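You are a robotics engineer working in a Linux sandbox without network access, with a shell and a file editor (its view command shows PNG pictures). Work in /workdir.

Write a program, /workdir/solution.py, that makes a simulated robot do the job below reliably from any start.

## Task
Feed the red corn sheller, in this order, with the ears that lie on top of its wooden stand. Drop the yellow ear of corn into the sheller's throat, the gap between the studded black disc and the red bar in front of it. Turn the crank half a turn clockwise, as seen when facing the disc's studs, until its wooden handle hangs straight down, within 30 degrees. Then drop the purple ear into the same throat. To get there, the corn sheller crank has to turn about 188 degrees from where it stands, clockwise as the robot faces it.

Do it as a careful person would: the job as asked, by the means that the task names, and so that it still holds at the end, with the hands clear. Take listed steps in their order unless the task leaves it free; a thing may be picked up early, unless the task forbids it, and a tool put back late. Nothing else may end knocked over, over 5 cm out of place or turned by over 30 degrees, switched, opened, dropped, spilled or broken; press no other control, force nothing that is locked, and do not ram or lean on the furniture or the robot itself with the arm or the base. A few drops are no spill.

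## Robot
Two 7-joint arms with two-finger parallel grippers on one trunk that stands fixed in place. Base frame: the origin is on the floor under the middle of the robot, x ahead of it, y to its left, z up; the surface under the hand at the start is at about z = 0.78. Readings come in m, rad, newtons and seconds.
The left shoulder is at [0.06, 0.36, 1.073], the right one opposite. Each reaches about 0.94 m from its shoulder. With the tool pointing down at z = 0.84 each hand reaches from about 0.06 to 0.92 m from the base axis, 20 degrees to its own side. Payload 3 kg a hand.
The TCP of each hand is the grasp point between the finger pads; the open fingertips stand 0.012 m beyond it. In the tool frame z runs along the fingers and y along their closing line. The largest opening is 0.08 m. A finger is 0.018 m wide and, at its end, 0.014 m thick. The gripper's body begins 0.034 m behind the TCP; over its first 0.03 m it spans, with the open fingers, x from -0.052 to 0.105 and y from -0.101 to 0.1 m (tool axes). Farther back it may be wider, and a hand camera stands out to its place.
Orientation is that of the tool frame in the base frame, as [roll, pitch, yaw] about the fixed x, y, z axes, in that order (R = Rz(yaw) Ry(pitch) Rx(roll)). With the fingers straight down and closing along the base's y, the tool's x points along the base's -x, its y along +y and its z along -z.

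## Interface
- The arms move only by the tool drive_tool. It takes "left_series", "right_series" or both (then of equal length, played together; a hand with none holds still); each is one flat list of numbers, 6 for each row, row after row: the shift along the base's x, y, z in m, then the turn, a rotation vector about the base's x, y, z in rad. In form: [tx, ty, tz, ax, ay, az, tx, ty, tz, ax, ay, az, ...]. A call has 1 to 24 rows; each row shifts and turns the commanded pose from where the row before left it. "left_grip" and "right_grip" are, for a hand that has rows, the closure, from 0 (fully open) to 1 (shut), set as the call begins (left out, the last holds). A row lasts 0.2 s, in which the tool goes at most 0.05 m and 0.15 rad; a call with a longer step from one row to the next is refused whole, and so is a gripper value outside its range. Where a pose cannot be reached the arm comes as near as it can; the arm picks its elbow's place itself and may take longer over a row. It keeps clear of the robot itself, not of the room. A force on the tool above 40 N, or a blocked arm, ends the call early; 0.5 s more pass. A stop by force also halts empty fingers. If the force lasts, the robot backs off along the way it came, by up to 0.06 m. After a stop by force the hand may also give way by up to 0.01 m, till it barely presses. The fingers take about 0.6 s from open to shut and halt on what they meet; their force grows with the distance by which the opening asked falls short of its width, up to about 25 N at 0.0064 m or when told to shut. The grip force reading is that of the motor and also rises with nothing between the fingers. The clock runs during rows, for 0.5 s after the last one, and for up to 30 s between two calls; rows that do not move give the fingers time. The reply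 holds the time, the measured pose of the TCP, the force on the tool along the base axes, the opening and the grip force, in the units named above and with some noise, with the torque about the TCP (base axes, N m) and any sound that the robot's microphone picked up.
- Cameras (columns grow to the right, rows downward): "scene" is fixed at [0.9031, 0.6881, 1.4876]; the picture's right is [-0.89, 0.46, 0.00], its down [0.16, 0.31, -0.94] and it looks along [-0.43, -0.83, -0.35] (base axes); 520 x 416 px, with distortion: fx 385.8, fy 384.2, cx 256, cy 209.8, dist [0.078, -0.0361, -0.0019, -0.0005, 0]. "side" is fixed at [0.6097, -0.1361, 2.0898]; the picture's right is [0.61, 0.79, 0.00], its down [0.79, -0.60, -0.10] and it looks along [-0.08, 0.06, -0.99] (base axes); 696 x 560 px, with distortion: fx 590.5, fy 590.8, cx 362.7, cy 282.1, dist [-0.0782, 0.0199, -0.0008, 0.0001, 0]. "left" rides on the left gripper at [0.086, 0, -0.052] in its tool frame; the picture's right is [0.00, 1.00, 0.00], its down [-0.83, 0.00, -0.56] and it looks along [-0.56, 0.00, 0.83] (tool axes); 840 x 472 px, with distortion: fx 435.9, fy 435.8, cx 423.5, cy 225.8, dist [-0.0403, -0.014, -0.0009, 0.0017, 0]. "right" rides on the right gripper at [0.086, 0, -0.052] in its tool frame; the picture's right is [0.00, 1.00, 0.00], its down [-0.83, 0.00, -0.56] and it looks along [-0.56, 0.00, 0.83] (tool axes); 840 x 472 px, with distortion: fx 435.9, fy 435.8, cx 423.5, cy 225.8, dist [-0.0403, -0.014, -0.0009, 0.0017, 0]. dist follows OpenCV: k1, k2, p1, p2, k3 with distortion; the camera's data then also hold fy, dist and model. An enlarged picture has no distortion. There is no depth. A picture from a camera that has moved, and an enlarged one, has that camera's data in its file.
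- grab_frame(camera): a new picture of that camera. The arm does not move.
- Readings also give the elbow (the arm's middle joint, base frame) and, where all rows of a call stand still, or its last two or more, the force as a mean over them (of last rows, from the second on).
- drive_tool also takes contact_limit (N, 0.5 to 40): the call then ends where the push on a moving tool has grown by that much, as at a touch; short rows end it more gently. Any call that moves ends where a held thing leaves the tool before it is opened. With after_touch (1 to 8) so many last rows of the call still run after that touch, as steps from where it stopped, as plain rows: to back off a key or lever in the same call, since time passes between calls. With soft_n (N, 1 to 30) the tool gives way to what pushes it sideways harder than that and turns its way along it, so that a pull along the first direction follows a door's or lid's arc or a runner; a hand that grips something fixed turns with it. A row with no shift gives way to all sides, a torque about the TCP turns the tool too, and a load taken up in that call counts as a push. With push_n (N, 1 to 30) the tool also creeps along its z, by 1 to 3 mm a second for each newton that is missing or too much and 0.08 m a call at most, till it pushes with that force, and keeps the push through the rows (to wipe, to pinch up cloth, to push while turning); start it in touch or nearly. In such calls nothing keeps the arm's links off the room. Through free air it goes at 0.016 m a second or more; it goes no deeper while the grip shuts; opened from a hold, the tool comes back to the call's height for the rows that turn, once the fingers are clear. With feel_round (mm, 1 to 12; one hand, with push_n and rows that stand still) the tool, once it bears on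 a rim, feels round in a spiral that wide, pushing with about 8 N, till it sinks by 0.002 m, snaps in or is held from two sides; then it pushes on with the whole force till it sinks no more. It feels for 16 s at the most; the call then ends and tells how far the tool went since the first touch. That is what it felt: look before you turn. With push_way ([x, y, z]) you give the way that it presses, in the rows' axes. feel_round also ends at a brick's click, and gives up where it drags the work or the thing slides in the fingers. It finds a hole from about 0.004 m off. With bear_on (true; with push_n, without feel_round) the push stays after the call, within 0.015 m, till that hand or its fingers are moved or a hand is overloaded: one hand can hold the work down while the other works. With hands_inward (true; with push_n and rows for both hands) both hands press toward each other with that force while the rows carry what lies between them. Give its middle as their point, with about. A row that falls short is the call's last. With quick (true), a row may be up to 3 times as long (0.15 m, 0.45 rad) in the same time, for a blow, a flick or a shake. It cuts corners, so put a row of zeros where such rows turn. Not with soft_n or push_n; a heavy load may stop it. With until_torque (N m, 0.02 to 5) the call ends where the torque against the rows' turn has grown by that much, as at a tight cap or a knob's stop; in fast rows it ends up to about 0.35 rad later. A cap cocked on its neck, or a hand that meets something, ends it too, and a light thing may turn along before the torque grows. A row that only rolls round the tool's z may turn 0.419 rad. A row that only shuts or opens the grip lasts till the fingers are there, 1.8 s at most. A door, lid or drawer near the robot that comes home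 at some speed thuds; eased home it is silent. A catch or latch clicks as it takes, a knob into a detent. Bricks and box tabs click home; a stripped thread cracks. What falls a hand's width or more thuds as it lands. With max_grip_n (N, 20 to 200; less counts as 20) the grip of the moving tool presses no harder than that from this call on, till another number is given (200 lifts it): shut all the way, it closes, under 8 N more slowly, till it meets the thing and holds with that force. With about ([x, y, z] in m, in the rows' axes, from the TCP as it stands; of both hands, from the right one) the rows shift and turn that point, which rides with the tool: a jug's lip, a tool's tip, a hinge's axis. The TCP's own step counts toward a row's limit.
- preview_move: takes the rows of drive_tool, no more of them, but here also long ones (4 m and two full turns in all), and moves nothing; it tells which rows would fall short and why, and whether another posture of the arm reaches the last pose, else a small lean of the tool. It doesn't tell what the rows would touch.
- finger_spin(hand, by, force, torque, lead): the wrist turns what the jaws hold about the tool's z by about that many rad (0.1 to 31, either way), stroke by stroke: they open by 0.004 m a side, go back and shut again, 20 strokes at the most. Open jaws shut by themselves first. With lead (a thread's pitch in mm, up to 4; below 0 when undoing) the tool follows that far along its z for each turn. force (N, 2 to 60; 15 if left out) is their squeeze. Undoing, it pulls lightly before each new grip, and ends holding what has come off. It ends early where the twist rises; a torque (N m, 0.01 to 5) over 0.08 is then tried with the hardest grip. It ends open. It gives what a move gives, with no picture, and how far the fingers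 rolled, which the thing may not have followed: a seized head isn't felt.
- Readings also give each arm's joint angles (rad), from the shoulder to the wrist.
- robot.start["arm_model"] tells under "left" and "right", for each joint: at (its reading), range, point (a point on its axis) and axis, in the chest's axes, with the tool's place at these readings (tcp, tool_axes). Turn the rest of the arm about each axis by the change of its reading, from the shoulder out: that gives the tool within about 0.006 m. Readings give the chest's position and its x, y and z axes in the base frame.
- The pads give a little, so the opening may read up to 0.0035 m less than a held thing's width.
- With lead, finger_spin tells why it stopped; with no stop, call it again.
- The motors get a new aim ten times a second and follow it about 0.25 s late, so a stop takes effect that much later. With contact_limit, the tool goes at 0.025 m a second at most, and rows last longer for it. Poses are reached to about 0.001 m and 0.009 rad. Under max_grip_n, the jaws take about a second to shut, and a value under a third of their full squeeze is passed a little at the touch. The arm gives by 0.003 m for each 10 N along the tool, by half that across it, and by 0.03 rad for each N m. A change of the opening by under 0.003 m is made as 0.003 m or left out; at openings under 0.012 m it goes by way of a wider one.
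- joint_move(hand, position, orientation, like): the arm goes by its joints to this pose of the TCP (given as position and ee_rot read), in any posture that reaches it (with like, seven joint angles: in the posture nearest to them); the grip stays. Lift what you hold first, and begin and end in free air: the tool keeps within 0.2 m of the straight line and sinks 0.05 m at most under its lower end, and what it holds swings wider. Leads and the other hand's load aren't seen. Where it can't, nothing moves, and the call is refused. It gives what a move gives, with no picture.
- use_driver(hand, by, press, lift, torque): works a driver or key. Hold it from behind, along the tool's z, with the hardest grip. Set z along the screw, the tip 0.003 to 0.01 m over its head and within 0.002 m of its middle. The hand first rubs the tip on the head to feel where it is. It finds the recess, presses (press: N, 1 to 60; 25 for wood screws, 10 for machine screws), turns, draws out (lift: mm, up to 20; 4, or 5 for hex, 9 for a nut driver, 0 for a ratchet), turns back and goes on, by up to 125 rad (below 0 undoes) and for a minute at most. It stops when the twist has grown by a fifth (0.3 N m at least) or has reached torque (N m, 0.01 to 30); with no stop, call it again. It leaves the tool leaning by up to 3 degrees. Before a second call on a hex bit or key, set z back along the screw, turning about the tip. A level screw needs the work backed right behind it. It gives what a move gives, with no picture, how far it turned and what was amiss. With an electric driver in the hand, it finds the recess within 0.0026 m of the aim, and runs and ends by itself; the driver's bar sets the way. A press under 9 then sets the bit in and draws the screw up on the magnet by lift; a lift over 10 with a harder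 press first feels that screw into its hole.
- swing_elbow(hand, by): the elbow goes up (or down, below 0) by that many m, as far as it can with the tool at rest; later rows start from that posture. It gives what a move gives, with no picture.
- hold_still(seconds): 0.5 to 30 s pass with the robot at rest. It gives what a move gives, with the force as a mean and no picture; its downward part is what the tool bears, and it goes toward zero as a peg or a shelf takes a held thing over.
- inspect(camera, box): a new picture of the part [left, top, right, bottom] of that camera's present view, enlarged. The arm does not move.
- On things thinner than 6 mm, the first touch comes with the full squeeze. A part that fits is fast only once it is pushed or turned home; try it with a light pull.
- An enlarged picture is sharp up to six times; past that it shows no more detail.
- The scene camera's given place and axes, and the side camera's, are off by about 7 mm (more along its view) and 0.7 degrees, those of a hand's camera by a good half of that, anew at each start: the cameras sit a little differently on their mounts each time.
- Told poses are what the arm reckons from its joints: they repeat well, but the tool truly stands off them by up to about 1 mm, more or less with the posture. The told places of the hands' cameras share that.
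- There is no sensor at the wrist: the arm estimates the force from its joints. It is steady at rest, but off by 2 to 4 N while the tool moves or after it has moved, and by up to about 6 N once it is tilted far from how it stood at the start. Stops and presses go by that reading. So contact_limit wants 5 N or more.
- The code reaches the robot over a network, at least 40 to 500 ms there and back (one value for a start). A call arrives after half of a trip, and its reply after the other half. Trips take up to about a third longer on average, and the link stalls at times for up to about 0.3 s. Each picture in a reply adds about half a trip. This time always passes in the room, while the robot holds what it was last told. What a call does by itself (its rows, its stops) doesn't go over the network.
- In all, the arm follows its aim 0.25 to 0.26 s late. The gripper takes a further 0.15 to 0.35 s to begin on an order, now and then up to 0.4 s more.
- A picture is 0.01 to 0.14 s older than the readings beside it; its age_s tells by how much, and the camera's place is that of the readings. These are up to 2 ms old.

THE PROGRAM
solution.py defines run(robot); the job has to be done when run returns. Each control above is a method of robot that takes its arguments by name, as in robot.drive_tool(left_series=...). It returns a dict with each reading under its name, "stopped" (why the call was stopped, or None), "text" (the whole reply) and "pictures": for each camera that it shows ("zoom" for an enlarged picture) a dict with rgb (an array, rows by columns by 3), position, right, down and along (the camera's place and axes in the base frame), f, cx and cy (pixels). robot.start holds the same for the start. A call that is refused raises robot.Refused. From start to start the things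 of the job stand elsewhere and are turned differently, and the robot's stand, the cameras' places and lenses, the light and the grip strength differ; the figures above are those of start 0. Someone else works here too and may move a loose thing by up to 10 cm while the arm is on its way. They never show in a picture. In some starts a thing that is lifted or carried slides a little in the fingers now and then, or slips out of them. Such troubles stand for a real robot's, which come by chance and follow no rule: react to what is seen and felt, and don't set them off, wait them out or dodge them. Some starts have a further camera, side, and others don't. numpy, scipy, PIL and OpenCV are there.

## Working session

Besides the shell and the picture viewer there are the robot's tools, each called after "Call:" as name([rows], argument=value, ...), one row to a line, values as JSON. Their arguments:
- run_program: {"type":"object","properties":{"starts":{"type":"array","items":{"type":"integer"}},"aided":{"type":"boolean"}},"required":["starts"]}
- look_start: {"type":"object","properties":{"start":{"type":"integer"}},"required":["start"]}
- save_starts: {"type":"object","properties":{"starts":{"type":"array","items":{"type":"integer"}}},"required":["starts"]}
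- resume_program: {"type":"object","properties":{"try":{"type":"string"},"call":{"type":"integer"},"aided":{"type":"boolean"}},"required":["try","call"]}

Start 0 reads:
t: 0.0
left_position: [0.4063, 0.0588, 1.3773]
left_ee_rot: [3.141, 0.0, 3.142]
left_force: [0.0, 0.0, 0.0]
left_moment: [0.0, 0.0, 0.0]
left_gripper_width: 0.08
left_finger_force: 0.0
left_joint angles: [0.56, -0.182, 0.131, 1.47, 0.024, 1.852, 0.695]
left_elbow: [0.0739, 0.338, 1.399]
right_position: [0.3968, -0.2791, 1.4158]
right_ee_rot: [-3.142, 0.0, 3.142]
right_force: [0.0, 0.0, 0.0]
right_moment: [0.0, 0.0, 0.0]
right_gripper_width: 0.08
right_finger_force: 0.0
right_joint angles: [0.091, -0.445, 0.089, 1.602, 0.042, 1.983, 0.188]
right_elbow: [-0.002, -0.3579, 1.3939]
chest position: [0.0, 0.0001, 1.0729]
chest axes: [[1.0, -0.0002, 0.0], [0.0002, 1.0, 0.0], [0.0, 0.0, 1.0]]
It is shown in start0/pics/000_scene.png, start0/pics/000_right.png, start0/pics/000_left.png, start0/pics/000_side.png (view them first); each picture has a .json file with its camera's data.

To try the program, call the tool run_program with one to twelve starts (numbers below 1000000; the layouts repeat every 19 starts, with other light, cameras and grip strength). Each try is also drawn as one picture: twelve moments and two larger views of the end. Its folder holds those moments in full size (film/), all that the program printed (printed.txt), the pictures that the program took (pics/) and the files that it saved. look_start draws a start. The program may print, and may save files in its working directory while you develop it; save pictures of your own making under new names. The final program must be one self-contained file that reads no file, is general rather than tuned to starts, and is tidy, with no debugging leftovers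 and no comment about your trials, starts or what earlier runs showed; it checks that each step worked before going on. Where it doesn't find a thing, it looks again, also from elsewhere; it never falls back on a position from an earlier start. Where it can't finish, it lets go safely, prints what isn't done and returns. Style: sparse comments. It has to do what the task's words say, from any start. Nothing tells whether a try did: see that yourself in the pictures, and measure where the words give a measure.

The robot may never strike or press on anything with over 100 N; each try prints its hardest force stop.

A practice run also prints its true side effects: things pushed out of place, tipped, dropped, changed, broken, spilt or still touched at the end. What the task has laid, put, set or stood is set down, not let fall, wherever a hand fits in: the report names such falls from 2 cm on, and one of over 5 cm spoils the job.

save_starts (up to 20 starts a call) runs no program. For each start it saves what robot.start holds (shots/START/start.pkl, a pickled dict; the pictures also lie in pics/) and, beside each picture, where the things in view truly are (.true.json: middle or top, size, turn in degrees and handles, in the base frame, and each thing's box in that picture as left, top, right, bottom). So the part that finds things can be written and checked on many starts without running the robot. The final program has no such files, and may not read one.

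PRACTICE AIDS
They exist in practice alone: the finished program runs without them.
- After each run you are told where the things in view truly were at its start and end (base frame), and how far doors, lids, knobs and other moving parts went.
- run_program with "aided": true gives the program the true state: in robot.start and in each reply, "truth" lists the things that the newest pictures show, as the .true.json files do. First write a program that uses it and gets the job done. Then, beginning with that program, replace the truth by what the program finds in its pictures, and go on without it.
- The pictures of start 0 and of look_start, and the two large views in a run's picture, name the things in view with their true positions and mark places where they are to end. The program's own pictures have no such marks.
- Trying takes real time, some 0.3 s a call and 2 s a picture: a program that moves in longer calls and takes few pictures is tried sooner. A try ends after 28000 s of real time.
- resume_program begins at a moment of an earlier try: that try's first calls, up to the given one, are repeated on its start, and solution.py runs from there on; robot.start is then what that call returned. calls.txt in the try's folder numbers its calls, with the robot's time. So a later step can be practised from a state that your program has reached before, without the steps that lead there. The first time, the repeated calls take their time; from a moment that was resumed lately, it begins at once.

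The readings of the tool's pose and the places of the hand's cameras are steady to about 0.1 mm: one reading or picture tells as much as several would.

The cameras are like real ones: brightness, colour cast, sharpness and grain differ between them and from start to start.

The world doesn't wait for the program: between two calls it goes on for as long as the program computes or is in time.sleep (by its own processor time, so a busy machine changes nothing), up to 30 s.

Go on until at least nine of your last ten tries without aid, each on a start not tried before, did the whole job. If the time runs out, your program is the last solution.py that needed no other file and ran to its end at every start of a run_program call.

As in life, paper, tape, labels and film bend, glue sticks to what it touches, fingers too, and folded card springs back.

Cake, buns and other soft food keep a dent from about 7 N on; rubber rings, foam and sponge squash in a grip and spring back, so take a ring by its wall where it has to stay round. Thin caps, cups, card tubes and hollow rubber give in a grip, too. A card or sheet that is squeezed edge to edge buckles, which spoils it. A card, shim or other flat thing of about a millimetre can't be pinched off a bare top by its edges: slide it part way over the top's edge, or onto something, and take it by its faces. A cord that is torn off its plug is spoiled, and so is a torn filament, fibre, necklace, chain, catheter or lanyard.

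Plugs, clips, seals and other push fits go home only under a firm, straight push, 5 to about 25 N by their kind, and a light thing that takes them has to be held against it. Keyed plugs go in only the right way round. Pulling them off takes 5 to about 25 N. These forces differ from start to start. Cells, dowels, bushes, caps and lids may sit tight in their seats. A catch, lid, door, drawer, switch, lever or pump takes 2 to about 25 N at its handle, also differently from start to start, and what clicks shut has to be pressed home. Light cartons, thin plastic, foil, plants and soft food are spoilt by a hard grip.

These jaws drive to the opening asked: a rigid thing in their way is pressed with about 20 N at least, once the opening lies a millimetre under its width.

```bash
cd /workdir; ls -R . | head -50; cat start0/pics/*.json
```

```text
.:
pics
start0

./pics:

./start0:
pics

./start0/pics:
000_left.json
000_left.png
000_right.json
000_right.png
000_scene.json
000_scene.png
000_side.json
000_side.png
{"position": [0.3206, 0.0591, 1.43], "right": [0.0002, 1.0, -0.0001], "down": [0.8266, -0.0001, 0.5627], "along": [0.5627, -0.0002, -0.8266], "f": 435.9, "cx": 423.5, "cy": 225.8, "fy": 435.8, "dist": [-0.0403, -0.014, -0.0009, 0.0017, 0], "model": "radial", "age_s": 0.051}{"position": [0.3089, -0.2788, 1.467], "right": [-0.0001, 1.0, -0.0002], "down": [0.8268, 0.0001, 0.5624], "along": [0.5624, -0.0002, -0.8269], "f": 435.9, "cx": 423.5, "cy": 225.8, "fy": 435.8, "dist": [-0.0403, -0.014, -0.0009, 0.0017, 0], "model": "radial", "age_s": 0.025}{"position": [0.9031, 0.6881, 1.4876], "right": [-0.8875, 0.4608, 0.0], "down": [0.1607, 0.3095, -0.9372], "along": [-0.4319, -0.8318, -0.3487], "f": 385.8, "cx": 256.0, "cy": 209.8, "fy": 384.2, "dist": [0.078, -0.0361, -0.0019,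 -0.0005, 0], "model": "radial", "age_s": 0.034}{"position": [0.6097, -0.1361, 2.0898], "right": [0.6079, 0.794, 0.0], "down": [0.7899, -0.6048, -0.1011], "along": [-0.0803, 0.0615, -0.9949], "f": 590.5, "cx": 362.7, "cy": 282.1, "fy": 590.8, "dist": [-0.0782, 0.0199, -0.0008, 0.0001, 0], "model": "radial", "age_s": 0.036}
```

View /workdir/start0/pics/000_scene.png

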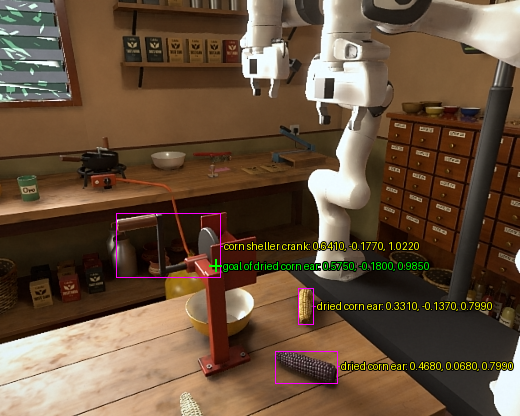

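View /workdir/start0/pics/000_right.png

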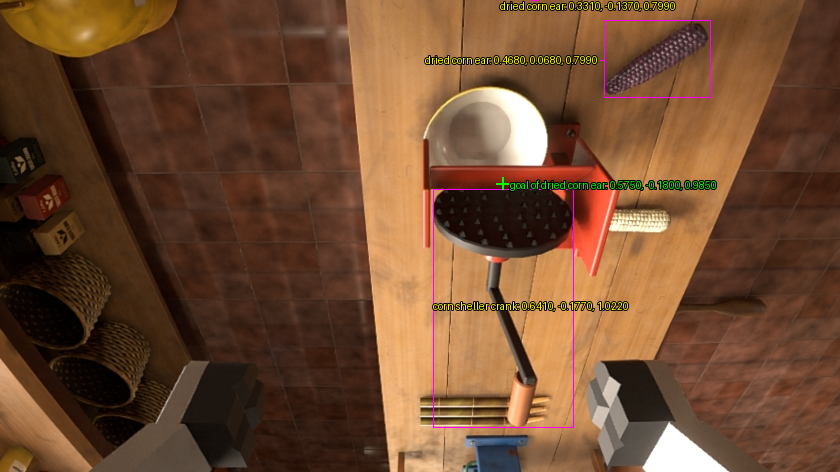

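View /workdir/start0/pics/000_left.png

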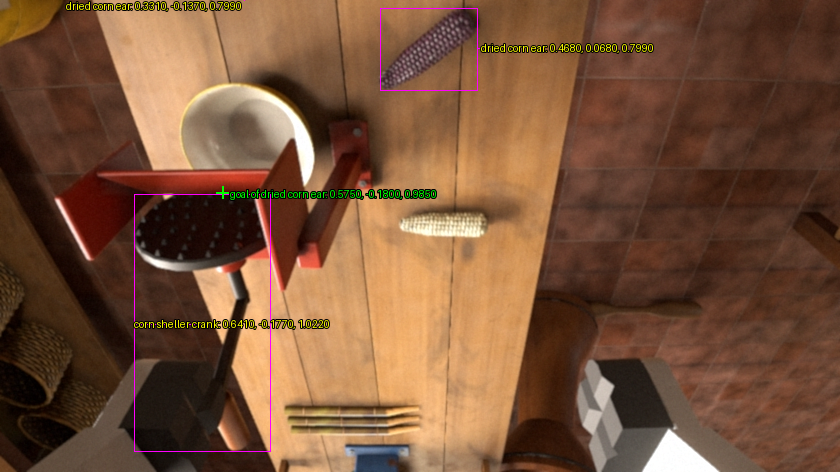

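View /workdir/start0/pics/000_side.png

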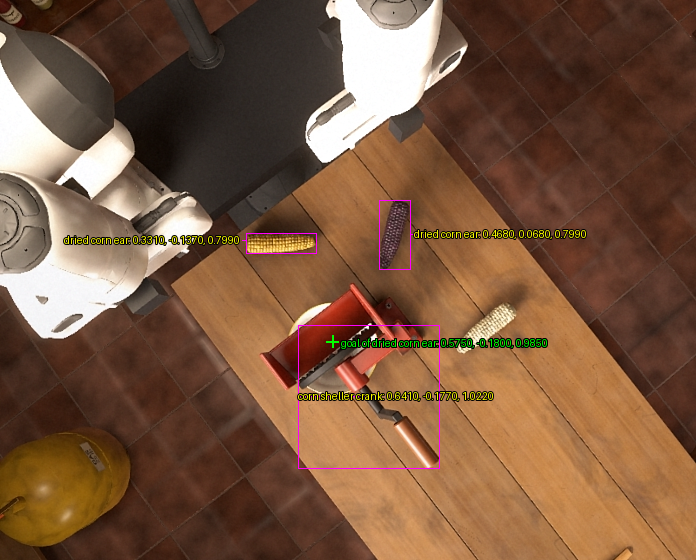

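Call:
save_starts(starts=[0,1,2,3,4,5,6,7,8,9,10,11,12,13,14,15,16,17,18])

```text
shots/0: start.pkl, pics/000_scene.true.json, pics/000_right.true.json, pics/000_left.true.json, pics/000_side.true.json
shots/1: start.pkl, pics/000_scene.true.json, pics/000_right.true.json, pics/000_left.true.json, pics/000_side.true.json
shots/2: start.pkl, pics/000_scene.true.json, pics/000_right.true.json, pics/000_left.true.json, pics/000_side.true.json
shots/3: start.pkl, pics/000_scene.true.json, pics/000_right.true.json, pics/000_left.true.json, pics/000_side.true.json
shots/4: start.pkl, pics/000_scene.true.json, pics/000_right.true.json, pics/000_left.true.json, pics/000_side.true.json
shots/5: start.pkl, pics/000_scene.true.json, pics/000_right.true.json, pics/000_left.true.json, pics/000_side.true.json
shots/6: start.pkl, pics/000_scene.true.json, pics/000_right.true.json, pics/000_left.true.json, pics/000_side.true.json
shots/7: start.pkl, pics/000_scene.true.json, pics/000_right.true.json, pics/000_left.true.json, pics/000_side.true.json
shots/8: start.pkl, pics/000_scene.true.json, pics/000_right.true.json, pics/000_left.true.json, pics/000_side.true.json
shots/9: start.pkl, pics/000_scene.true.json, pics/000_right.true.json, pics/000_left.true.json, pics/000_side.true.json
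shots/10: start.pkl, pics/000_scene.true.json, pics/000_right.true.json, pics/000_left.true.json, pics/000_side.true.json
shots/11: start.pkl, pics/000_scene.true.json, pics/000_right.true.json, pics/000_left.true.json, pics/000_side.true.json
shots/12: start.pkl, pics/000_scene.true.json, pics/000_right.true.json, pics/000_left.true.json, pics/000_side.true.json
shots/13: start.pkl, pics/000_scene.true.json, pics/000_right.true.json, pics/000_left.true.json, pics/000_side.true.json
shots/14: start.pkl, pics/000_scene.true.json, pics/000_right.true.json, pics/000_left.true.json, pics/000_side.true.json
shots/15: start.pkl, pics/000_scene.true.json, pics/000_right.true.json, pics/000_left.true.json, pics/000_side.true.json
shots/16: start.pkl, pics/000_scene.true.json, pics/000_right.true.json, pics/000_left.true.json, pics/000_side.true.json
shots/17: start.pkl, pics/000_scene.true.json, pics/000_right.true.json, pics/000_left.true.json, pics/000_side.true.json
shots/18: start.pkl, pics/000_scene.true.json, pics/000_right.true.json, pics/000_left.true.json, pics/000_side.true.json
```

```bash
cd /workdir; ls -R shots/0 shots/1; cat shots/0/pics/*.true.json; python3 -c "
import pickle
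d=pickle.load(open('shots/0/start.pkl','rb'))
for k,v in d.items():
    if k!='pictures': print(k,v)
for k,v in d['pictures'].items():
    print(k,{a:(b if a!='rgb' else b.shape) for a,b in v.items()})
"; nproc; free -g; python3 -c "import cv2,scipy,numpy,sys;print(cv2.__version__,scipy.__version__,numpy.__version__,sys.version)"; pip list 2>/dev/null
```

```text
shots/0:
pics
start.pkl

shots/0/pics:
000_left.json
000_left.png
000_left.true.json
000_right.json
000_right.png
000_right.true.json
000_scene.json
000_scene.png
000_scene.true.json
000_side.json
000_side.png
000_side.true.json

shots/1:
pics
start.pkl

shots/1/pics:
000_left.json
000_left.png
000_left.true.json
000_right.json
000_right.png
000_right.true.json
000_scene.json
000_scene.png
000_scene.true.json
000_side.json
000_side.png
000_side.true.json
{"time_s": 0.0, "things": [{"name": "dried corn ear", "centre": [0.331, -0.137, 0.799], "size": [0.15, 0.041, 0.041], "yaw": 54.0, "tilt": 1, "foot_top_z": [0.777, 0.821], "box": [248, -47, 315, -15]}, {"name": "corn sheller's throat", "top": [0.575, -0.18, 0.985], "size": [0.07, 0.176], "yaw": 0.0}, {"name": "corn sheller crank", "centre": [0.641, -0.177, 1.022], "handles": [[0.785, -0.159, 1.149]], "moves": "turns", "axis": [1.0, 0.0, 0.0], "pivot": [0.6, -0.18, 1.0], "now": 172.0, "shut_open": [0.0, 360.0], "box": [134, 194, 270, 451]}, {"name": "dried corn ear", "centre": [0.468, 0.068, 0.799], "size": [0.15, 0.041, 0.041], "yaw": -54.0, "tilt": 1, "foot_top_z": [0.777, 0.821], "box": [380, 8, 477, 90]}]}{"time_s": 0.0, "things": [{"name": "dried corn ear", "centre": [0.331, -0.137, 0.799], "size": [0.15, 0.041, 0.041], "yaw": 54.0, "tilt": 1, "foot_top_z": [0.777, 0.821], "box": [500, -48, 574, -3]}, {"name": "corn sheller's throat", "top": [0.575, -0.18,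 0.985], "size": [0.07, 0.176], "yaw": 0.0}, {"name": "corn sheller crank", "centre": [0.641, -0.177, 1.022], "handles": [[0.785, -0.159, 1.149]], "moves": "turns", "axis": [1.0, 0.0, 0.0], "pivot": [0.6, -0.18, 1.0], "now": 172.0, "shut_open": [0.0, 360.0], "box": [433, 189, 573, 427]}, {"name": "dried corn ear", "centre": [0.468, 0.068, 0.799], "size": [0.15, 0.041, 0.041], "yaw": -54.0, "tilt": 1, "foot_top_z": [0.777, 0.821], "box": [604, 20, 710, 97]}]}{"time_s": 0.0, "things": [{"name": "dried corn ear", "centre": [0.331, -0.137, 0.799], "size": [0.15, 0.041, 0.041], "yaw": 54.0, "tilt": 1, "foot_top_z": [0.777, 0.821], "box": [298, 288, 313, 324]}, {"name": "corn sheller's throat", "top": [0.575, -0.18, 0.985], "size": [0.07, 0.176], "yaw": 0.0}, {"name": "corn sheller crank", "centre": [0.641, -0.177, 1.022], "handles": [[0.785, -0.159, 1.149]], "moves": "turns", "axis": [1.0, 0.0, 0.0], "pivot": [0.6, -0.18, 1.0], "now": 172.0, "shut_open": [0.0, 360.0], "box": [116, 213, 220, 277]}, {"name": "dried corn ear", "centre": [0.468, 0.068, 0.799], "size": [0.15, 0.041, 0.041], "yaw": -54.0, "tilt": 1, "foot_top_z": [0.777, 0.821], "box": [275, 351, 337, 383]}]}{"time_s": 0.0, "things": [{"name": "dried corn ear", "centre": [0.331, -0.137, 0.799], "size": [0.15, 0.041, 0.041], "yaw": 54.0, "tilt": 1, "foot_top_z": [0.777, 0.821], "box": [246, 233, 316, 253]}, {"name": "corn sheller's throat", "top": [0.575, -0.18, 0.985], "size": [0.07, 0.176], "yaw": 0.0}, {"name": "corn sheller crank", "centre": [0.641, -0.177, 1.022], "handles": [[0.785, -0.159, 1.149]], "moves": "turns", "axis": [1.0, 0.0, 0.0], "pivot": [0.6, -0.18, 1.0], "now": 172.0, "shut_open": [0.0, 360.0], "box": [298, 325, 439, 468]}, {"name": "dried corn ear", "centre": [0.468, 0.068, 0.799], "size": [0.15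, 0.041, 0.041], "yaw": -54.0, "tilt": 1, "foot_top_z": [0.777, 0.821], "box": [379, 200, 410, 269]}]}stopped None
text t: 0.0
left_position: [0.4063, 0.0588, 1.3773]
left_ee_rot: [3.141, 0.0, 3.142]
left_force: [0.0, 0.0, 0.0]
left_moment: [0.0, 0.0, 0.0]
left_gripper_width: 0.08
left_finger_force: 0.0
left_joint angles: [0.56, -0.182, 0.131, 1.47, 0.024, 1.852, 0.695]
left_elbow: [0.0739, 0.338, 1.399]
right_position: [0.3968, -0.2791, 1.4158]
right_ee_rot: [-3.142, 0.0, 3.142]
right_force: [0.0, 0.0, 0.0]
right_moment: [0.0, 0.0, 0.0]
right_gripper_width: 0.08
right_finger_force: 0.0
right_joint angles: [0.091, -0.445, 0.089, 1.602, 0.042, 1.983, 0.188]
right_elbow: [-0.002, -0.3579, 1.3939]
chest position: [0.0, 0.0001, 1.0729]
chest axes: [[1.0, -0.0002, 0.0], [0.0002, 1.0, 0.0], [0.0, 0.0, 1.0]]
t 0.0
left_position [0.4063, 0.0588, 1.3773]
left_ee_rot [3.141, 0.0, 3.142]
left_force [0.0, 0.0, 0.0]
left_moment [0.0, 0.0, 0.0]
left_gripper_width 0.08
left_finger_force 0.0
left_joint angles [0.56, -0.182, 0.131, 1.47, 0.024, 1.852, 0.695]
left_elbow [0.0739, 0.338, 1.399]
right_position [0.3968, -0.2791, 1.4158]
right_ee_rot [-3.142, 0.0, 3.142]
right_force [0.0, 0.0, 0.0]
right_moment [0.0, 0.0, 0.0]
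right_gripper_width 0.08
right_finger_force 0.0
right_joint angles [0.091, -0.445, 0.089, 1.602, 0.042, 1.983, 0.188]
right_elbow [-0.002, -0.3579, 1.3939]
chest position [0.0, 0.0001, 1.0729]
chest axes [[1.0, -0.0002, 0.0], [0.0002, 1.0, 0.0], [0.0, 0.0, 1.0]]
arm_model {'left': {'at': [0.55938, -0.18082, 0.13107, 1.46869, 0.02426, 1.85197, 0.69516], 'range': [[-2.86234, 2.86234], [-1.72788, 1.72788], [-2.86234, 2.86234], [0.10472, 3.03687], [-2.86234, 2.86234], [-0.57596, 3.12414], [-3.64774, 2.07694]], 'point': [[0.06, 0.36, 0.0], [0.06, 0.36, 0.0], [0.0118, 0.3901, 0.3109], [0.0743, 0.3383, 0.3256], [0.3388, 0.1151, 0.5114], [0.3388, 0.1151, 0.5114], [0.4064, 0.0588, 0.4044]], 'axis': [[0.0, 0.0, -1.0], [0.5307, 0.8476, 0.0], [0.1524, -0.0954, -0.9837], [0.6351, 0.7721, 0.0235], [-0.7378, 0.6154, -0.2775], [0.6405, 0.768, 0.0001], [-0.0002, 0.0, 1.0]], 'slides': [False, False, False, False, False, False, False], 'tcp': [0.4064, 0.0588, 0.3044], 'tool_axes': [[-1.0, -0.0001, -0.0002], [-0.0001, 1.0, 0.0], [0.0002, 0.0, -1.0]]}, 'right': {'at': [0.09076, -0.44471, 0.08901, 1.60169, 0.04171, 1.98287, 0.1878], 'range': [[-2.86234, 2.86234], [-1.72788, 1.72788], [-2.86234, 2.86234], [0.10472, 3.03687], [-2.86234, 2.86234], [-0.57596, 3.12414], [-3.64774, 2.07694]], 'point': [[0.06, -0.36, 0.0], [0.06, -0.36, 0.0], [-0.0754, -0.3723, 0.2853], [-0.0021, -0.3583, 0.3206], [0.3105, -0.2954, 0.5499], [0.3105, -0.2954, 0.5499], [0.3969, -0.2789, 0.4429]], 'axis': [[0.0, 0.0, 1.0], [-0.0906, 0.9959, 0.0], [-0.4284, -0.039, 0.9028], [-0.1702, 0.9847, -0.0382], [0.9003, 0.1711, 0.4003], [-0.1867, 0.9824, 0.0], [-0.0002, 0.0, -1.0]], 'slides': [False, False, False, False, False, False, False], 'tcp': [0.3969, -0.2789, 0.3429], 'tool_axes': [[-1.0, -0.0001, 0.0002], [-0.0001, 1.0,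 0.0], [-0.0002, 0.0, -1.0]]}}
scene {'position': array([0.9031, 0.6881, 1.4876]), 'right': array([-0.8875,  0.4608,  0.    ]), 'down': array([ 0.1607,  0.3095, -0.9372]), 'along': array([-0.4319, -0.8318, -0.3487]), 'f': 385.8, 'cx': 256.0, 'cy': 209.8, 'fy': 384.2, 'dist': array([ 0.078 , -0.0361, -0.0019, -0.0005,  0.    ]), 'model': 'radial', 'age_s': 0.034, 'rgb': (416, 520, 3)}
right {'position': array([ 0.3089, -0.2788,  1.467 ]), 'right': array([-1.e-04,  1.e+00, -2.e-04]), 'down': array([8.268e-01, 1.000e-04, 5.624e-01]), 'along': array([ 5.624e-01, -2.000e-04, -8.269e-01]), 'f': 435.9, 'cx': 423.5, 'cy': 225.8, 'fy': 435.8, 'dist': array([-0.0403, -0.014 , -0.0009,  0.0017,  0.    ]), 'model': 'radial', 'age_s': 0.025, 'rgb': (472, 840, 3)}
left {'position': array([0.3206, 0.0591, 1.43  ]), 'right': array([ 2.e-04,  1.e+00, -1.e-04]), 'down': array([ 8.266e-01, -1.000e-04,  5.627e-01]), 'along': array([ 5.627e-01, -2.000e-04, -8.266e-01]), 'f': 435.9, 'cx': 423.5, 'cy': 225.8, 'fy': 435.8, 'dist': array([-0.0403, -0.014 , -0.0009,  0.0017,  0.    ]), 'model': 'radial', 'age_s': 0.051, 'rgb': (472, 840, 3)}
side {'position': array([ 0.6097, -0.1361,  2.0898]), 'right': array([0.6079, 0.794 , 0.    ]), 'down': array([ 0.7899, -0.6048, -0.1011]), 'along': array([-0.0803,  0.0615, -0.9949]), 'f': 590.5, 'cx': 362.7, 'cy': 282.1, 'fy': 590.8, 'dist': array([-0.0782,  0.0199, -0.0008,  0.0001,  0.    ]), 'model': 'radial', 'age_s': 0.036, 'rgb': (560, 696, 3)}
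2
               total        used        free      shared  buff/cache   available
Mem:               3           0           3           0           0           3
Swap:              0           0           0
4.12.0 1.16.1 2.3.5 3.13.15 (main, Aug  5 2026, 12:25:43) [GCC 15.3.0]
```

```bash
cd /workdir; cat > summ.py <<'E'
import pickle,json,sys,numpy as np
np.set_printoptions(precision=3,suppress=True)
for s in map(int,sys.argv[1:]):
    d=pickle.load(open(f'shots/{s}/start.pkl','rb'))
    print('==',s,list(d['pictures']),'L',d['left_position'],d['left_ee_rot'],'R',d['right_position'],d['right_ee_rot'],'chest',d['chest position'], 'scene',d['pictures']['scene']['position'], d['pictures']['scene']['rgb'].shape, d['pictures']['left']['rgb'].shape)
    for t in json.load(open(f'shots/{s}/pics/000_scene.true.json'))['things']:
        t.pop('box',0); print('   ',t)
E
python3 summ.py $(seq 0 18)
cat > mont.py <<'E'
import sys,cv2,numpy as np
def mont(files,out,cols=3,w=640,h=420):
    ims=[]
    for f in files:
        im=cv2.imread(f) if isinstance(f,str) else f
        if im is None: im=np.zeros((10,10,3),np.uint8)
        s=min(w/im.shape[1],h/im.shape[0]); im=cv2.resize(im,None,fx=s,fy=s,interpolation=cv2.INTER_AREA if s<1 else cv2.INTER_CUBIC)
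        c=np.zeros((h,w,3),np.uint8); c[:min(h,im.shape[0]),:min(w,im.shape[1])]=im[:h,:w]
        if isinstance(f,str): cv2.putText(c,f[-34:],(3,14),0,0.5,(0,255,255),1)
        ims.append(c)
    while len(ims)%cols: ims.append(np.zeros((h,w,3),np.uint8))
    cv2.imwrite(out,np.vstack([np.hstack(ims[i:i+cols]) for i in range(0,len(ims),cols)]))
if __name__=='__main__':
    mont(sys.argv[5:],sys.argv[1],int(sys.argv[2]),int(sys.argv[3]),int(sys.argv[4]))
E
mkdir -p v; python3 mont.py v/scene.png 4 480 384 $(for i in $(seq 1 16); do echo shots/$i/pics/000_scene.png; done)
```

```text
== 0 ['scene', 'right', 'left', 'side'] L [0.4063, 0.0588, 1.3773] [3.141, 0.0, 3.142] R [0.3968, -0.2791, 1.4158] [-3.142, 0.0, 3.142] chest [0.0, 0.0001, 1.0729] scene [0.903 0.688 1.488] (416, 520, 3) (472, 840, 3)
    {'name': 'dried corn ear', 'centre': [0.331, -0.137, 0.799], 'size': [0.15, 0.041, 0.041], 'yaw': 54.0, 'tilt': 1, 'foot_top_z': [0.777, 0.821]}
    {'name': "corn sheller's throat", 'top': [0.575, -0.18, 0.985], 'size': [0.07, 0.176], 'yaw': 0.0}
    {'name': 'corn sheller crank', 'centre': [0.641, -0.177, 1.022], 'handles': [[0.785, -0.159, 1.149]], 'moves': 'turns', 'axis': [1.0, 0.0, 0.0], 'pivot': [0.6, -0.18, 1.0], 'now': 172.0, 'shut_open': [0.0, 360.0]}
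    {'name': 'dried corn ear', 'centre': [0.468, 0.068, 0.799], 'size': [0.15, 0.041, 0.041], 'yaw': -54.0, 'tilt': 1, 'foot_top_z': [0.777, 0.821]}
== 1 ['scene', 'right', 'left', 'side'] L [0.4598, 0.1551, 1.3774] [3.141, 0.0, -3.142] R [0.4464, -0.1902, 1.3774] [3.141, 0.0, -3.142] chest [-0.0, 0.0002, 1.0728] scene [0.892 0.851 1.438] (416, 520, 3) (472, 840, 3)
    {'name': 'dried corn ear', 'centre': [0.369, 0.005, 0.799], 'size': [0.15, 0.041, 0.041], 'yaw': -1.0, 'tilt': 1, 'foot_top_z': [0.777, 0.821]}
    {'name': "corn sheller's throat", 'top': [0.575, -0.08, 0.985], 'size': [0.07, 0.176], 'yaw': 0.0}
    {'name': 'corn sheller crank', 'centre': [0.641, -0.077, 1.022], 'handles': [[0.785, -0.059, 1.149]], 'moves': 'turns', 'axis': [1.0, 0.0, 0.0], 'pivot': [0.6, -0.08, 1.0], 'now': 172.0, 'shut_open': [0.0, 360.0]}
    {'name': 'dried corn ear', 'centre': [0.455, 0.24, 0.799], 'size': [0.15, 0.041, 0.041], 'yaw': 82.0, 'tilt': 1, 'foot_top_z': [0.777, 0.821]}
== 2 ['scene', 'right', 'left', 'side'] L [0.4533, 0.1749, 1.4075] [3.142, 0.0, -3.14] R [0.386, -0.1424, 1.4126] [3.141, 0.0, 3.138] chest [0.0, -0.0001, 1.0731] scene [1.007 0.757 1.459] (416, 520, 3) (472, 840, 3)
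    {'name': 'dried corn ear', 'centre': [0.333, -0.041, 0.799], 'size': [0.15, 0.041, 0.041], 'yaw': -90.0, 'tilt': 1, 'foot_top_z': [0.777, 0.821]}
    {'name': "corn sheller's throat", 'top': [0.575, -0.13, 0.985], 'size': [0.07, 0.176], 'yaw': 0.0}
    {'name': 'corn sheller crank', 'centre': [0.641, -0.127, 1.022], 'handles': [[0.786, -0.109, 1.149]], 'moves': 'turns', 'axis': [1.0, 0.0, 0.0], 'pivot': [0.6, -0.13, 1.0], 'now': 172.0, 'shut_open': [0.0, 360.0]}
    {'name': 'dried corn ear', 'centre': [0.436, 0.253, 0.799], 'size': [0.15, 0.041, 0.041], 'yaw': 145.0, 'tilt': 1, 'foot_top_z': [0.777, 0.821]}
== 3 ['scene', 'right', 'left', 'side'] L [0.3238, 0.0894, 1.4617] [-3.141, 0.0, 3.14] R [0.2943, -0.1621, 1.4928] [-3.142, 0.0, 3.141] chest [-0.0, -0.0001, 1.0729] scene [0.978 0.694 1.404] (416, 520, 3) (472, 840, 3)
    {'name': 'dried corn ear', 'centre': [0.338, -0.092, 0.799], 'size': [0.15, 0.041, 0.041], 'yaw': -95.0, 'tilt': 1, 'foot_top_z': [0.777, 0.821]}
    {'name': "corn sheller's throat", 'top': [0.575, -0.13, 0.985], 'size': [0.07, 0.176], 'yaw': 0.0}
    {'name': 'corn sheller crank', 'centre': [0.641, -0.127, 1.022], 'handles': [[0.785, -0.109, 1.149]], 'moves': 'turns', 'axis': [1.0, 0.0, 0.0], 'pivot': [0.6, -0.13, 1.0], 'now': 172.0, 'shut_open': [0.0, 360.0]}
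    {'name': 'dried corn ear', 'centre': [0.429, 0.11, 0.799], 'size': [0.15, 0.041, 0.041], 'yaw': 174.0, 'tilt': 1, 'foot_top_z': [0.777, 0.821]}
== 4 ['scene', 'right', 'left', 'side'] L [0.4222, 0.2379, 1.4038] [-3.14, 0.002, 3.14] R [0.3107, -0.1277, 1.4704] [-3.141, 0.0, -3.142] chest [0.0, 0.0001, 1.0731] scene [1.156 0.677 1.455] (416, 520, 3) (472, 840, 3)
    {'name': 'dried corn ear', 'centre': [0.462, -0.057, 0.799], 'size': [0.15, 0.041, 0.041], 'yaw': -74.0, 'tilt': 1, 'foot_top_z': [0.777, 0.821]}
    {'name': "corn sheller's throat", 'top': [0.625, -0.08, 0.985], 'size': [0.07, 0.176], 'yaw': 0.0}
    {'name': 'corn sheller crank', 'centre': [0.691, -0.077, 1.022], 'handles': [[0.835, -0.059, 1.149]], 'moves': 'turns', 'axis': [1.0, 0.0, 0.0], 'pivot': [0.65, -0.08, 1.0], 'now': 172.0, 'shut_open': [0.0, 360.0]}
    {'name': 'dried corn ear', 'centre': [0.534, 0.271, 0.799], 'size': [0.15, 0.041, 0.041], 'yaw': -176.0, 'tilt': 1, 'foot_top_z': [0.777, 0.821]}
== 5 ['scene', 'right', 'left', 'side'] L [0.4683, 0.1263, 1.3773] [3.142, 0.0, -3.141] R [0.3675, -0.183, 1.4479] [3.141, 0.0, 3.142] chest [0.0001, 0.0001, 1.0728] scene [1.374 0.821 1.595] (416, 520, 3) (472, 840, 3)
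    {'name': 'dried corn ear', 'centre': [0.335, -0.063, 0.799], 'size': [0.15, 0.041, 0.041], 'yaw': -151.0, 'tilt': 1, 'foot_top_z': [0.777, 0.821]}
    {'name': "corn sheller's throat", 'top': [0.575, -0.13, 0.985], 'size': [0.07, 0.176], 'yaw': 0.0}
    {'name': 'corn sheller crank', 'centre': [0.641, -0.127, 1.022], 'handles': [[0.786, -0.109, 1.149]], 'moves': 'turns', 'axis': [1.0, 0.0, 0.0], 'pivot': [0.6, -0.13, 1.0], 'now': 172.0, 'shut_open': [0.0, 360.0]}
    {'name': 'dried corn ear', 'centre': [0.397, 0.187, 0.799], 'size': [0.15, 0.041, 0.041], 'yaw': -79.0, 'tilt': 1, 'foot_top_z': [0.777, 0.821]}
== 6 ['scene', 'right', 'left', 'side'] L [0.3821, 0.1508, 1.4406] [-3.142, 0.0, 3.141] R [0.3488, -0.2157, 1.4612] [-3.142, 0.0, 3.141] chest [0.0, 0.0001, 1.0729] scene [1.189 1.453 1.734] (416, 520, 3) (472, 840, 3)
    {'name': 'dried corn ear', 'centre': [0.406, -0.079, 0.799], 'size': [0.15, 0.041, 0.041], 'yaw': -65.0, 'tilt': 1, 'foot_top_z': [0.777, 0.821]}
    {'name': "corn sheller's throat", 'top': [0.625, -0.13, 0.985], 'size': [0.07, 0.176], 'yaw': 0.0}
    {'name': 'corn sheller crank', 'centre': [0.691, -0.127, 1.022], 'handles': [[0.836, -0.109, 1.149]], 'moves': 'turns', 'axis': [1.0, 0.0, 0.0], 'pivot': [0.65, -0.13, 1.0], 'now': 172.0, 'shut_open': [0.0, 360.0]}
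    {'name': 'dried corn ear', 'centre': [0.454, 0.184, 0.799], 'size': [0.15, 0.041, 0.041], 'yaw': -143.0, 'tilt': 1, 'foot_top_z': [0.777, 0.821]}
== 7 ['scene', 'right', 'left', 'side'] L [0.4053, 0.0658, 1.3776] [-3.14, 0.0, -3.141] R [0.2658, -0.2062, 1.4952] [3.141, 0.0, 3.14] chest [0.0001, -0.0001, 1.0729] scene [0.692 0.761 1.454] (416, 520, 3) (472, 840, 3)
    {'name': 'dried corn ear', 'centre': [0.402, -0.117, 0.799], 'size': [0.15, 0.041, 0.041], 'yaw': 3.0, 'tilt': 1, 'foot_top_z': [0.777, 0.821]}
    {'name': "corn sheller's throat", 'top': [0.575, -0.18, 0.985], 'size': [0.07, 0.176], 'yaw': 0.0}
    {'name': 'corn sheller crank', 'centre': [0.641, -0.177, 1.022], 'handles': [[0.786, -0.159, 1.149]], 'moves': 'turns', 'axis': [1.0, 0.0, 0.0], 'pivot': [0.6, -0.18, 1.0], 'now': 172.0, 'shut_open': [0.0, 360.0]}
    {'name': 'dried corn ear', 'centre': [0.461, 0.036, 0.799], 'size': [0.15, 0.041, 0.041], 'yaw': -33.0, 'tilt': 1, 'foot_top_z': [0.777, 0.821]}
== 8 ['scene', 'right', 'left', 'side'] L [0.3918, 0.1232, 1.429] [-3.14, 0.002, -3.141] R [0.2976, -0.1568, 1.4721] [3.142, 0.0, 3.14] chest [-0.0, -0.0002, 1.0732] scene [ 0.475 -0.909  1.49 ] (416, 520, 3) (472, 840, 3)
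    {'name': 'dried corn ear', 'centre': [0.311, -0.068, 0.799], 'size': [0.15, 0.041, 0.041], 'yaw': 165.0, 'tilt': 1, 'foot_top_z': [0.777, 0.821]}
    {'name': "corn sheller's throat", 'top': [0.575, -0.13, 0.985], 'size': [0.07, 0.176], 'yaw': 0.0}
    {'name': 'corn sheller crank', 'centre': [0.641, -0.127, 1.022], 'handles': [[0.786, -0.109, 1.149]], 'moves': 'turns', 'axis': [1.0, 0.0, 0.0], 'pivot': [0.6, -0.13, 1.0], 'now': 172.0, 'shut_open': [0.0, 360.0]}
    {'name': 'dried corn ear', 'centre': [0.462, 0.129, 0.799], 'size': [0.15, 0.041, 0.041], 'yaw': -31.0, 'tilt': 1, 'foot_top_z': [0.777, 0.821]}
== 9 ['scene', 'right', 'left', 'side'] L [0.4507, 0.1791, 1.4053] [3.141, 0.0, 3.141] R [0.3607, -0.1963, 1.4409] [3.14, 0.001, -3.142] chest [-0.0, -0.0002, 1.073] scene [ 0.479 -0.909  1.444] (416, 520, 3) (472, 840, 3)
    {'name': 'dried corn ear', 'centre': [0.366, -0.081, 0.799], 'size': [0.15, 0.041, 0.041], 'yaw': -48.0, 'tilt': 1, 'foot_top_z': [0.777, 0.821]}
    {'name': "corn sheller's throat", 'top': [0.575, -0.13, 0.985], 'size': [0.07, 0.176], 'yaw': 0.0}
    {'name': 'corn sheller crank', 'centre': [0.641, -0.127, 1.022], 'handles': [[0.786, -0.109, 1.149]], 'moves': 'turns', 'axis': [1.0, 0.0, 0.0], 'pivot': [0.6, -0.13, 1.0], 'now': 172.0, 'shut_open': [0.0, 360.0]}
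    {'name': 'dried corn ear', 'centre': [0.38, 0.156, 0.799], 'size': [0.15, 0.041, 0.041], 'yaw': 168.0, 'tilt': 1, 'foot_top_z': [0.777, 0.821]}
== 10 ['scene', 'right', 'left', 'side'] L [0.3995, 0.093, 1.4005] [-3.142, 0.0, -3.142] R [0.4377, -0.2092, 1.403] [3.141, 0.002, 3.14] chest [-0.0001, 0.0001, 1.073] scene [1.014 0.701 1.43 ] (416, 520, 3) (472, 840, 3)
    {'name': 'dried corn ear', 'centre': [0.332, -0.036, 0.799], 'size': [0.15, 0.041, 0.041], 'yaw': -7.0, 'tilt': 1, 'foot_top_z': [0.777, 0.821]}
    {'name': "corn sheller's throat", 'top': [0.575, -0.13, 0.985], 'size': [0.07, 0.176], 'yaw': 0.0}
    {'name': 'corn sheller crank', 'centre': [0.641, -0.127, 1.022], 'handles': [[0.786, -0.109, 1.149]], 'moves': 'turns', 'axis': [1.0, 0.0, 0.0], 'pivot': [0.6, -0.13, 1.0], 'now': 172.0, 'shut_open': [0.0, 360.0]}
    {'name': 'dried corn ear', 'centre': [0.4, 0.139, 0.799], 'size': [0.15, 0.041, 0.041], 'yaw': -131.0, 'tilt': 1, 'foot_top_z': [0.777, 0.821]}
== 11 ['scene', 'right', 'left', 'side'] L [0.449, 0.1831, 1.3776] [3.141, 0.0, 3.141] R [0.3015, -0.1486, 1.4924] [-3.14, 0.002, 3.138] chest [-0.0, 0.0, 1.0732] scene [1.055 0.681 1.454] (416, 520, 3) (472, 840, 3)
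    {'name': 'dried corn ear', 'centre': [0.459, -0.044, 0.799], 'size': [0.15, 0.041, 0.041], 'yaw': 80.0, 'tilt': 1, 'foot_top_z': [0.777, 0.821]}
    {'name': "corn sheller's throat", 'top': [0.625, -0.13, 0.985], 'size': [0.07, 0.176], 'yaw': 0.0}
    {'name': 'corn sheller crank', 'centre': [0.691, -0.127, 1.022], 'handles': [[0.835, -0.109, 1.149]], 'moves': 'turns', 'axis': [1.0, 0.0, 0.0], 'pivot': [0.65, -0.13, 1.0], 'now': 172.0, 'shut_open': [0.0, 360.0]}
    {'name': 'dried corn ear', 'centre': [0.509, 0.118, 0.799], 'size': [0.15, 0.041, 0.041], 'yaw': 129.0, 'tilt': 1, 'foot_top_z': [0.777, 0.821]}
== 12 ['scene', 'right', 'left', 'side'] L [0.4377, 0.2103, 1.4117] [-3.141, -0.004, -3.141] R [0.3187, -0.1051, 1.463] [-3.142, 0.0, 3.141] chest [0.0001, -0.0002, 1.0731] scene [1.294 0.438 1.318] (416, 520, 3) (472, 840, 3)
    {'name': 'dried corn ear', 'centre': [0.313, 0.009, 0.799], 'size': [0.15, 0.041, 0.041], 'yaw': -179.0, 'tilt': 1, 'foot_top_z': [0.777, 0.821]}
    {'name': "corn sheller's throat", 'top': [0.575, -0.08, 0.985], 'size': [0.07, 0.176], 'yaw': 0.0}
    {'name': 'corn sheller crank', 'centre': [0.641, -0.077, 1.022], 'handles': [[0.785, -0.059, 1.149]], 'moves': 'turns', 'axis': [1.0, 0.0, 0.0], 'pivot': [0.6, -0.08, 1.0], 'now': 172.0, 'shut_open': [0.0, 360.0]}
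    {'name': 'dried corn ear', 'centre': [0.381, 0.209, 0.799], 'size': [0.15, 0.041, 0.041], 'yaw': 115.0, 'tilt': 1, 'foot_top_z': [0.777, 0.821]}
== 13 ['scene', 'right', 'left', 'side'] L [0.4705, 0.1171, 1.3772] [-3.141, -0.002, 3.14] R [0.3963, -0.2793, 1.4088] [-3.141, 0.0, -3.141] chest [-0.0, -0.0, 1.0731] scene [ 0.569 -0.929  1.437] (416, 520, 3) (472, 840, 3)
    {'name': 'dried corn ear', 'centre': [0.354, -0.113, 0.799], 'size': [0.15, 0.041, 0.041], 'yaw': 140.0, 'tilt': 1, 'foot_top_z': [0.777, 0.821]}
    {'name': "corn sheller's throat", 'top': [0.575, -0.18, 0.985], 'size': [0.07, 0.176], 'yaw': 0.0}
    {'name': 'corn sheller crank', 'centre': [0.641, -0.177, 1.022], 'handles': [[0.785, -0.159, 1.149]], 'moves': 'turns', 'axis': [1.0, 0.0, 0.0], 'pivot': [0.6, -0.18, 1.0], 'now': 172.0, 'shut_open': [0.0, 360.0]}
    {'name': 'dried corn ear', 'centre': [0.437, 0.134, 0.799], 'size': [0.15, 0.041, 0.041], 'yaw': -110.0, 'tilt': 1, 'foot_top_z': [0.777, 0.821]}
== 14 ['scene', 'right', 'left', 'side'] L [0.3135, 0.1194, 1.4664] [-3.141, 0.0, -3.142] R [0.3207, -0.1016, 1.4678] [-3.142, 0.002, 3.14] chest [-0.0, -0.0, 1.073] scene [0.909 0.804 1.474] (416, 520, 3) (472, 840, 3)
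    {'name': 'dried corn ear', 'centre': [0.312, 0.0, 0.799], 'size': [0.15, 0.041, 0.041], 'yaw': -114.0, 'tilt': 1, 'foot_top_z': [0.777, 0.821]}
    {'name': "corn sheller's throat", 'top': [0.575, -0.08, 0.985], 'size': [0.07, 0.176], 'yaw': 0.0}
    {'name': 'corn sheller crank', 'centre': [0.641, -0.077, 1.022], 'handles': [[0.786, -0.059, 1.149]], 'moves': 'turns', 'axis': [1.0, 0.0, 0.0], 'pivot': [0.6, -0.08, 1.0], 'now': 172.0, 'shut_open': [0.0, 360.0]}
    {'name': 'dried corn ear', 'centre': [0.409, 0.191, 0.799], 'size': [0.15, 0.041, 0.041], 'yaw': -146.0, 'tilt': 1, 'foot_top_z': [0.777, 0.821]}
== 15 ['scene', 'right', 'left', 'side'] L [0.3901, 0.1294, 1.4604] [-3.14, -0.002, -3.14] R [0.3214, -0.0995, 1.4519] [3.142, 0.003, -3.136] chest [0.0002, -0.0001, 1.0728] scene [1.177 0.585 1.521] (416, 520, 3) (472, 840, 3)
    {'name': 'dried corn ear', 'centre': [0.451, -0.029, 0.799], 'size': [0.15, 0.041, 0.041], 'yaw': -83.0, 'tilt': 1, 'foot_top_z': [0.777, 0.821]}
    {'name': "corn sheller's throat", 'top': [0.625, -0.08, 0.985], 'size': [0.07, 0.176], 'yaw': 0.0}
    {'name': 'corn sheller crank', 'centre': [0.691, -0.077, 1.022], 'handles': [[0.835, -0.059, 1.149]], 'moves': 'turns', 'axis': [1.0, 0.0, 0.0], 'pivot': [0.65, -0.08, 1.0], 'now': 172.0, 'shut_open': [0.0, 360.0]}
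    {'name': 'dried corn ear', 'centre': [0.523, 0.224, 0.799], 'size': [0.15, 0.041, 0.041], 'yaw': -176.0, 'tilt': 1, 'foot_top_z': [0.777, 0.821]}
== 16 ['scene', 'right', 'left', 'side'] L [0.4936, 0.155, 1.3774] [3.141, 0.0, -3.141] R [0.4418, -0.2895, 1.3777] [3.142, 0.0, -3.141] chest [-0.0, 0.0001, 1.073] scene [1.359 0.336 1.313] (416, 520, 3) (472, 840, 3)
    {'name': 'dried corn ear', 'centre': [0.434, -0.124, 0.799], 'size': [0.15, 0.041, 0.041], 'yaw': -127.0, 'tilt': 1, 'foot_top_z': [0.777, 0.821]}
    {'name': "corn sheller's throat", 'top': [0.625, -0.18, 0.985], 'size': [0.07, 0.176], 'yaw': 0.0}
    {'name': 'corn sheller crank', 'centre': [0.691, -0.177, 1.022], 'handles': [[0.836, -0.159, 1.149]], 'moves': 'turns', 'axis': [1.0, 0.0, 0.0], 'pivot': [0.65, -0.18, 1.0], 'now': 172.0, 'shut_open': [0.0, 360.0]}
    {'name': 'dried corn ear', 'centre': [0.553, 0.171, 0.799], 'size': [0.15, 0.041, 0.041], 'yaw': -157.0, 'tilt': 1, 'foot_top_z': [0.777, 0.821]}
== 17 ['scene', 'right', 'left', 'side'] L [0.3055, 0.139, 1.4614] [3.141, 0.0, 3.141] R [0.3716, -0.1746, 1.4558] [3.142, 0.0, -3.142] chest [-0.0002, -0.0001, 1.073] scene [1.173 0.599 1.293] (416, 520, 3) (472, 840, 3)
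    {'name': 'dried corn ear', 'centre': [0.429, -0.031, 0.799], 'size': [0.15, 0.041, 0.041], 'yaw': -94.0, 'tilt': 1, 'foot_top_z': [0.777, 0.821]}
    {'name': "corn sheller's throat", 'top': [0.575, -0.08, 0.985], 'size': [0.07, 0.176], 'yaw': 0.0}
    {'name': 'corn sheller crank', 'centre': [0.641, -0.077, 1.022], 'handles': [[0.786, -0.059, 1.149]], 'moves': 'turns', 'axis': [1.0, 0.0, 0.0], 'pivot': [0.6, -0.08, 1.0], 'now': 172.0, 'shut_open': [0.0, 360.0]}
    {'name': 'dried corn ear', 'centre': [0.534, 0.15, 0.799], 'size': [0.15, 0.041, 0.041], 'yaw': 28.0, 'tilt': 1, 'foot_top_z': [0.777, 0.821]}
== 18 ['scene', 'right', 'left', 'side'] L [0.4394, 0.2075, 1.4031] [-3.14, 0.0, -3.142] R [0.3024, -0.1458, 1.4857] [3.14, 0.001, 3.141] chest [-0.0001, -0.0002, 1.0729] scene [1.028 0.727 1.539] (416, 520, 3) (472, 840, 3)
    {'name': 'dried corn ear', 'centre': [0.364, -0.001, 0.799], 'size': [0.15, 0.041, 0.041], 'yaw': 13.0, 'tilt': 1, 'foot_top_z': [0.777, 0.821]}
    {'name': "corn sheller's throat", 'top': [0.575, -0.08, 0.985], 'size': [0.07, 0.176], 'yaw': 0.0}
    {'name': 'corn sheller crank', 'centre': [0.641, -0.077, 1.022], 'handles': [[0.786, -0.059, 1.149]], 'moves': 'turns', 'axis': [1.0, 0.0, 0.0], 'pivot': [0.6, -0.08, 1.0], 'now': 172.0, 'shut_open': [0.0, 360.0]}
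    {'name': 'dried corn ear', 'centre': [0.396, 0.248, 0.799], 'size': [0.15, 0.041, 0.041], 'yaw': -105.0, 'tilt': 1, 'foot_top_z': [0.777, 0.821]}
```

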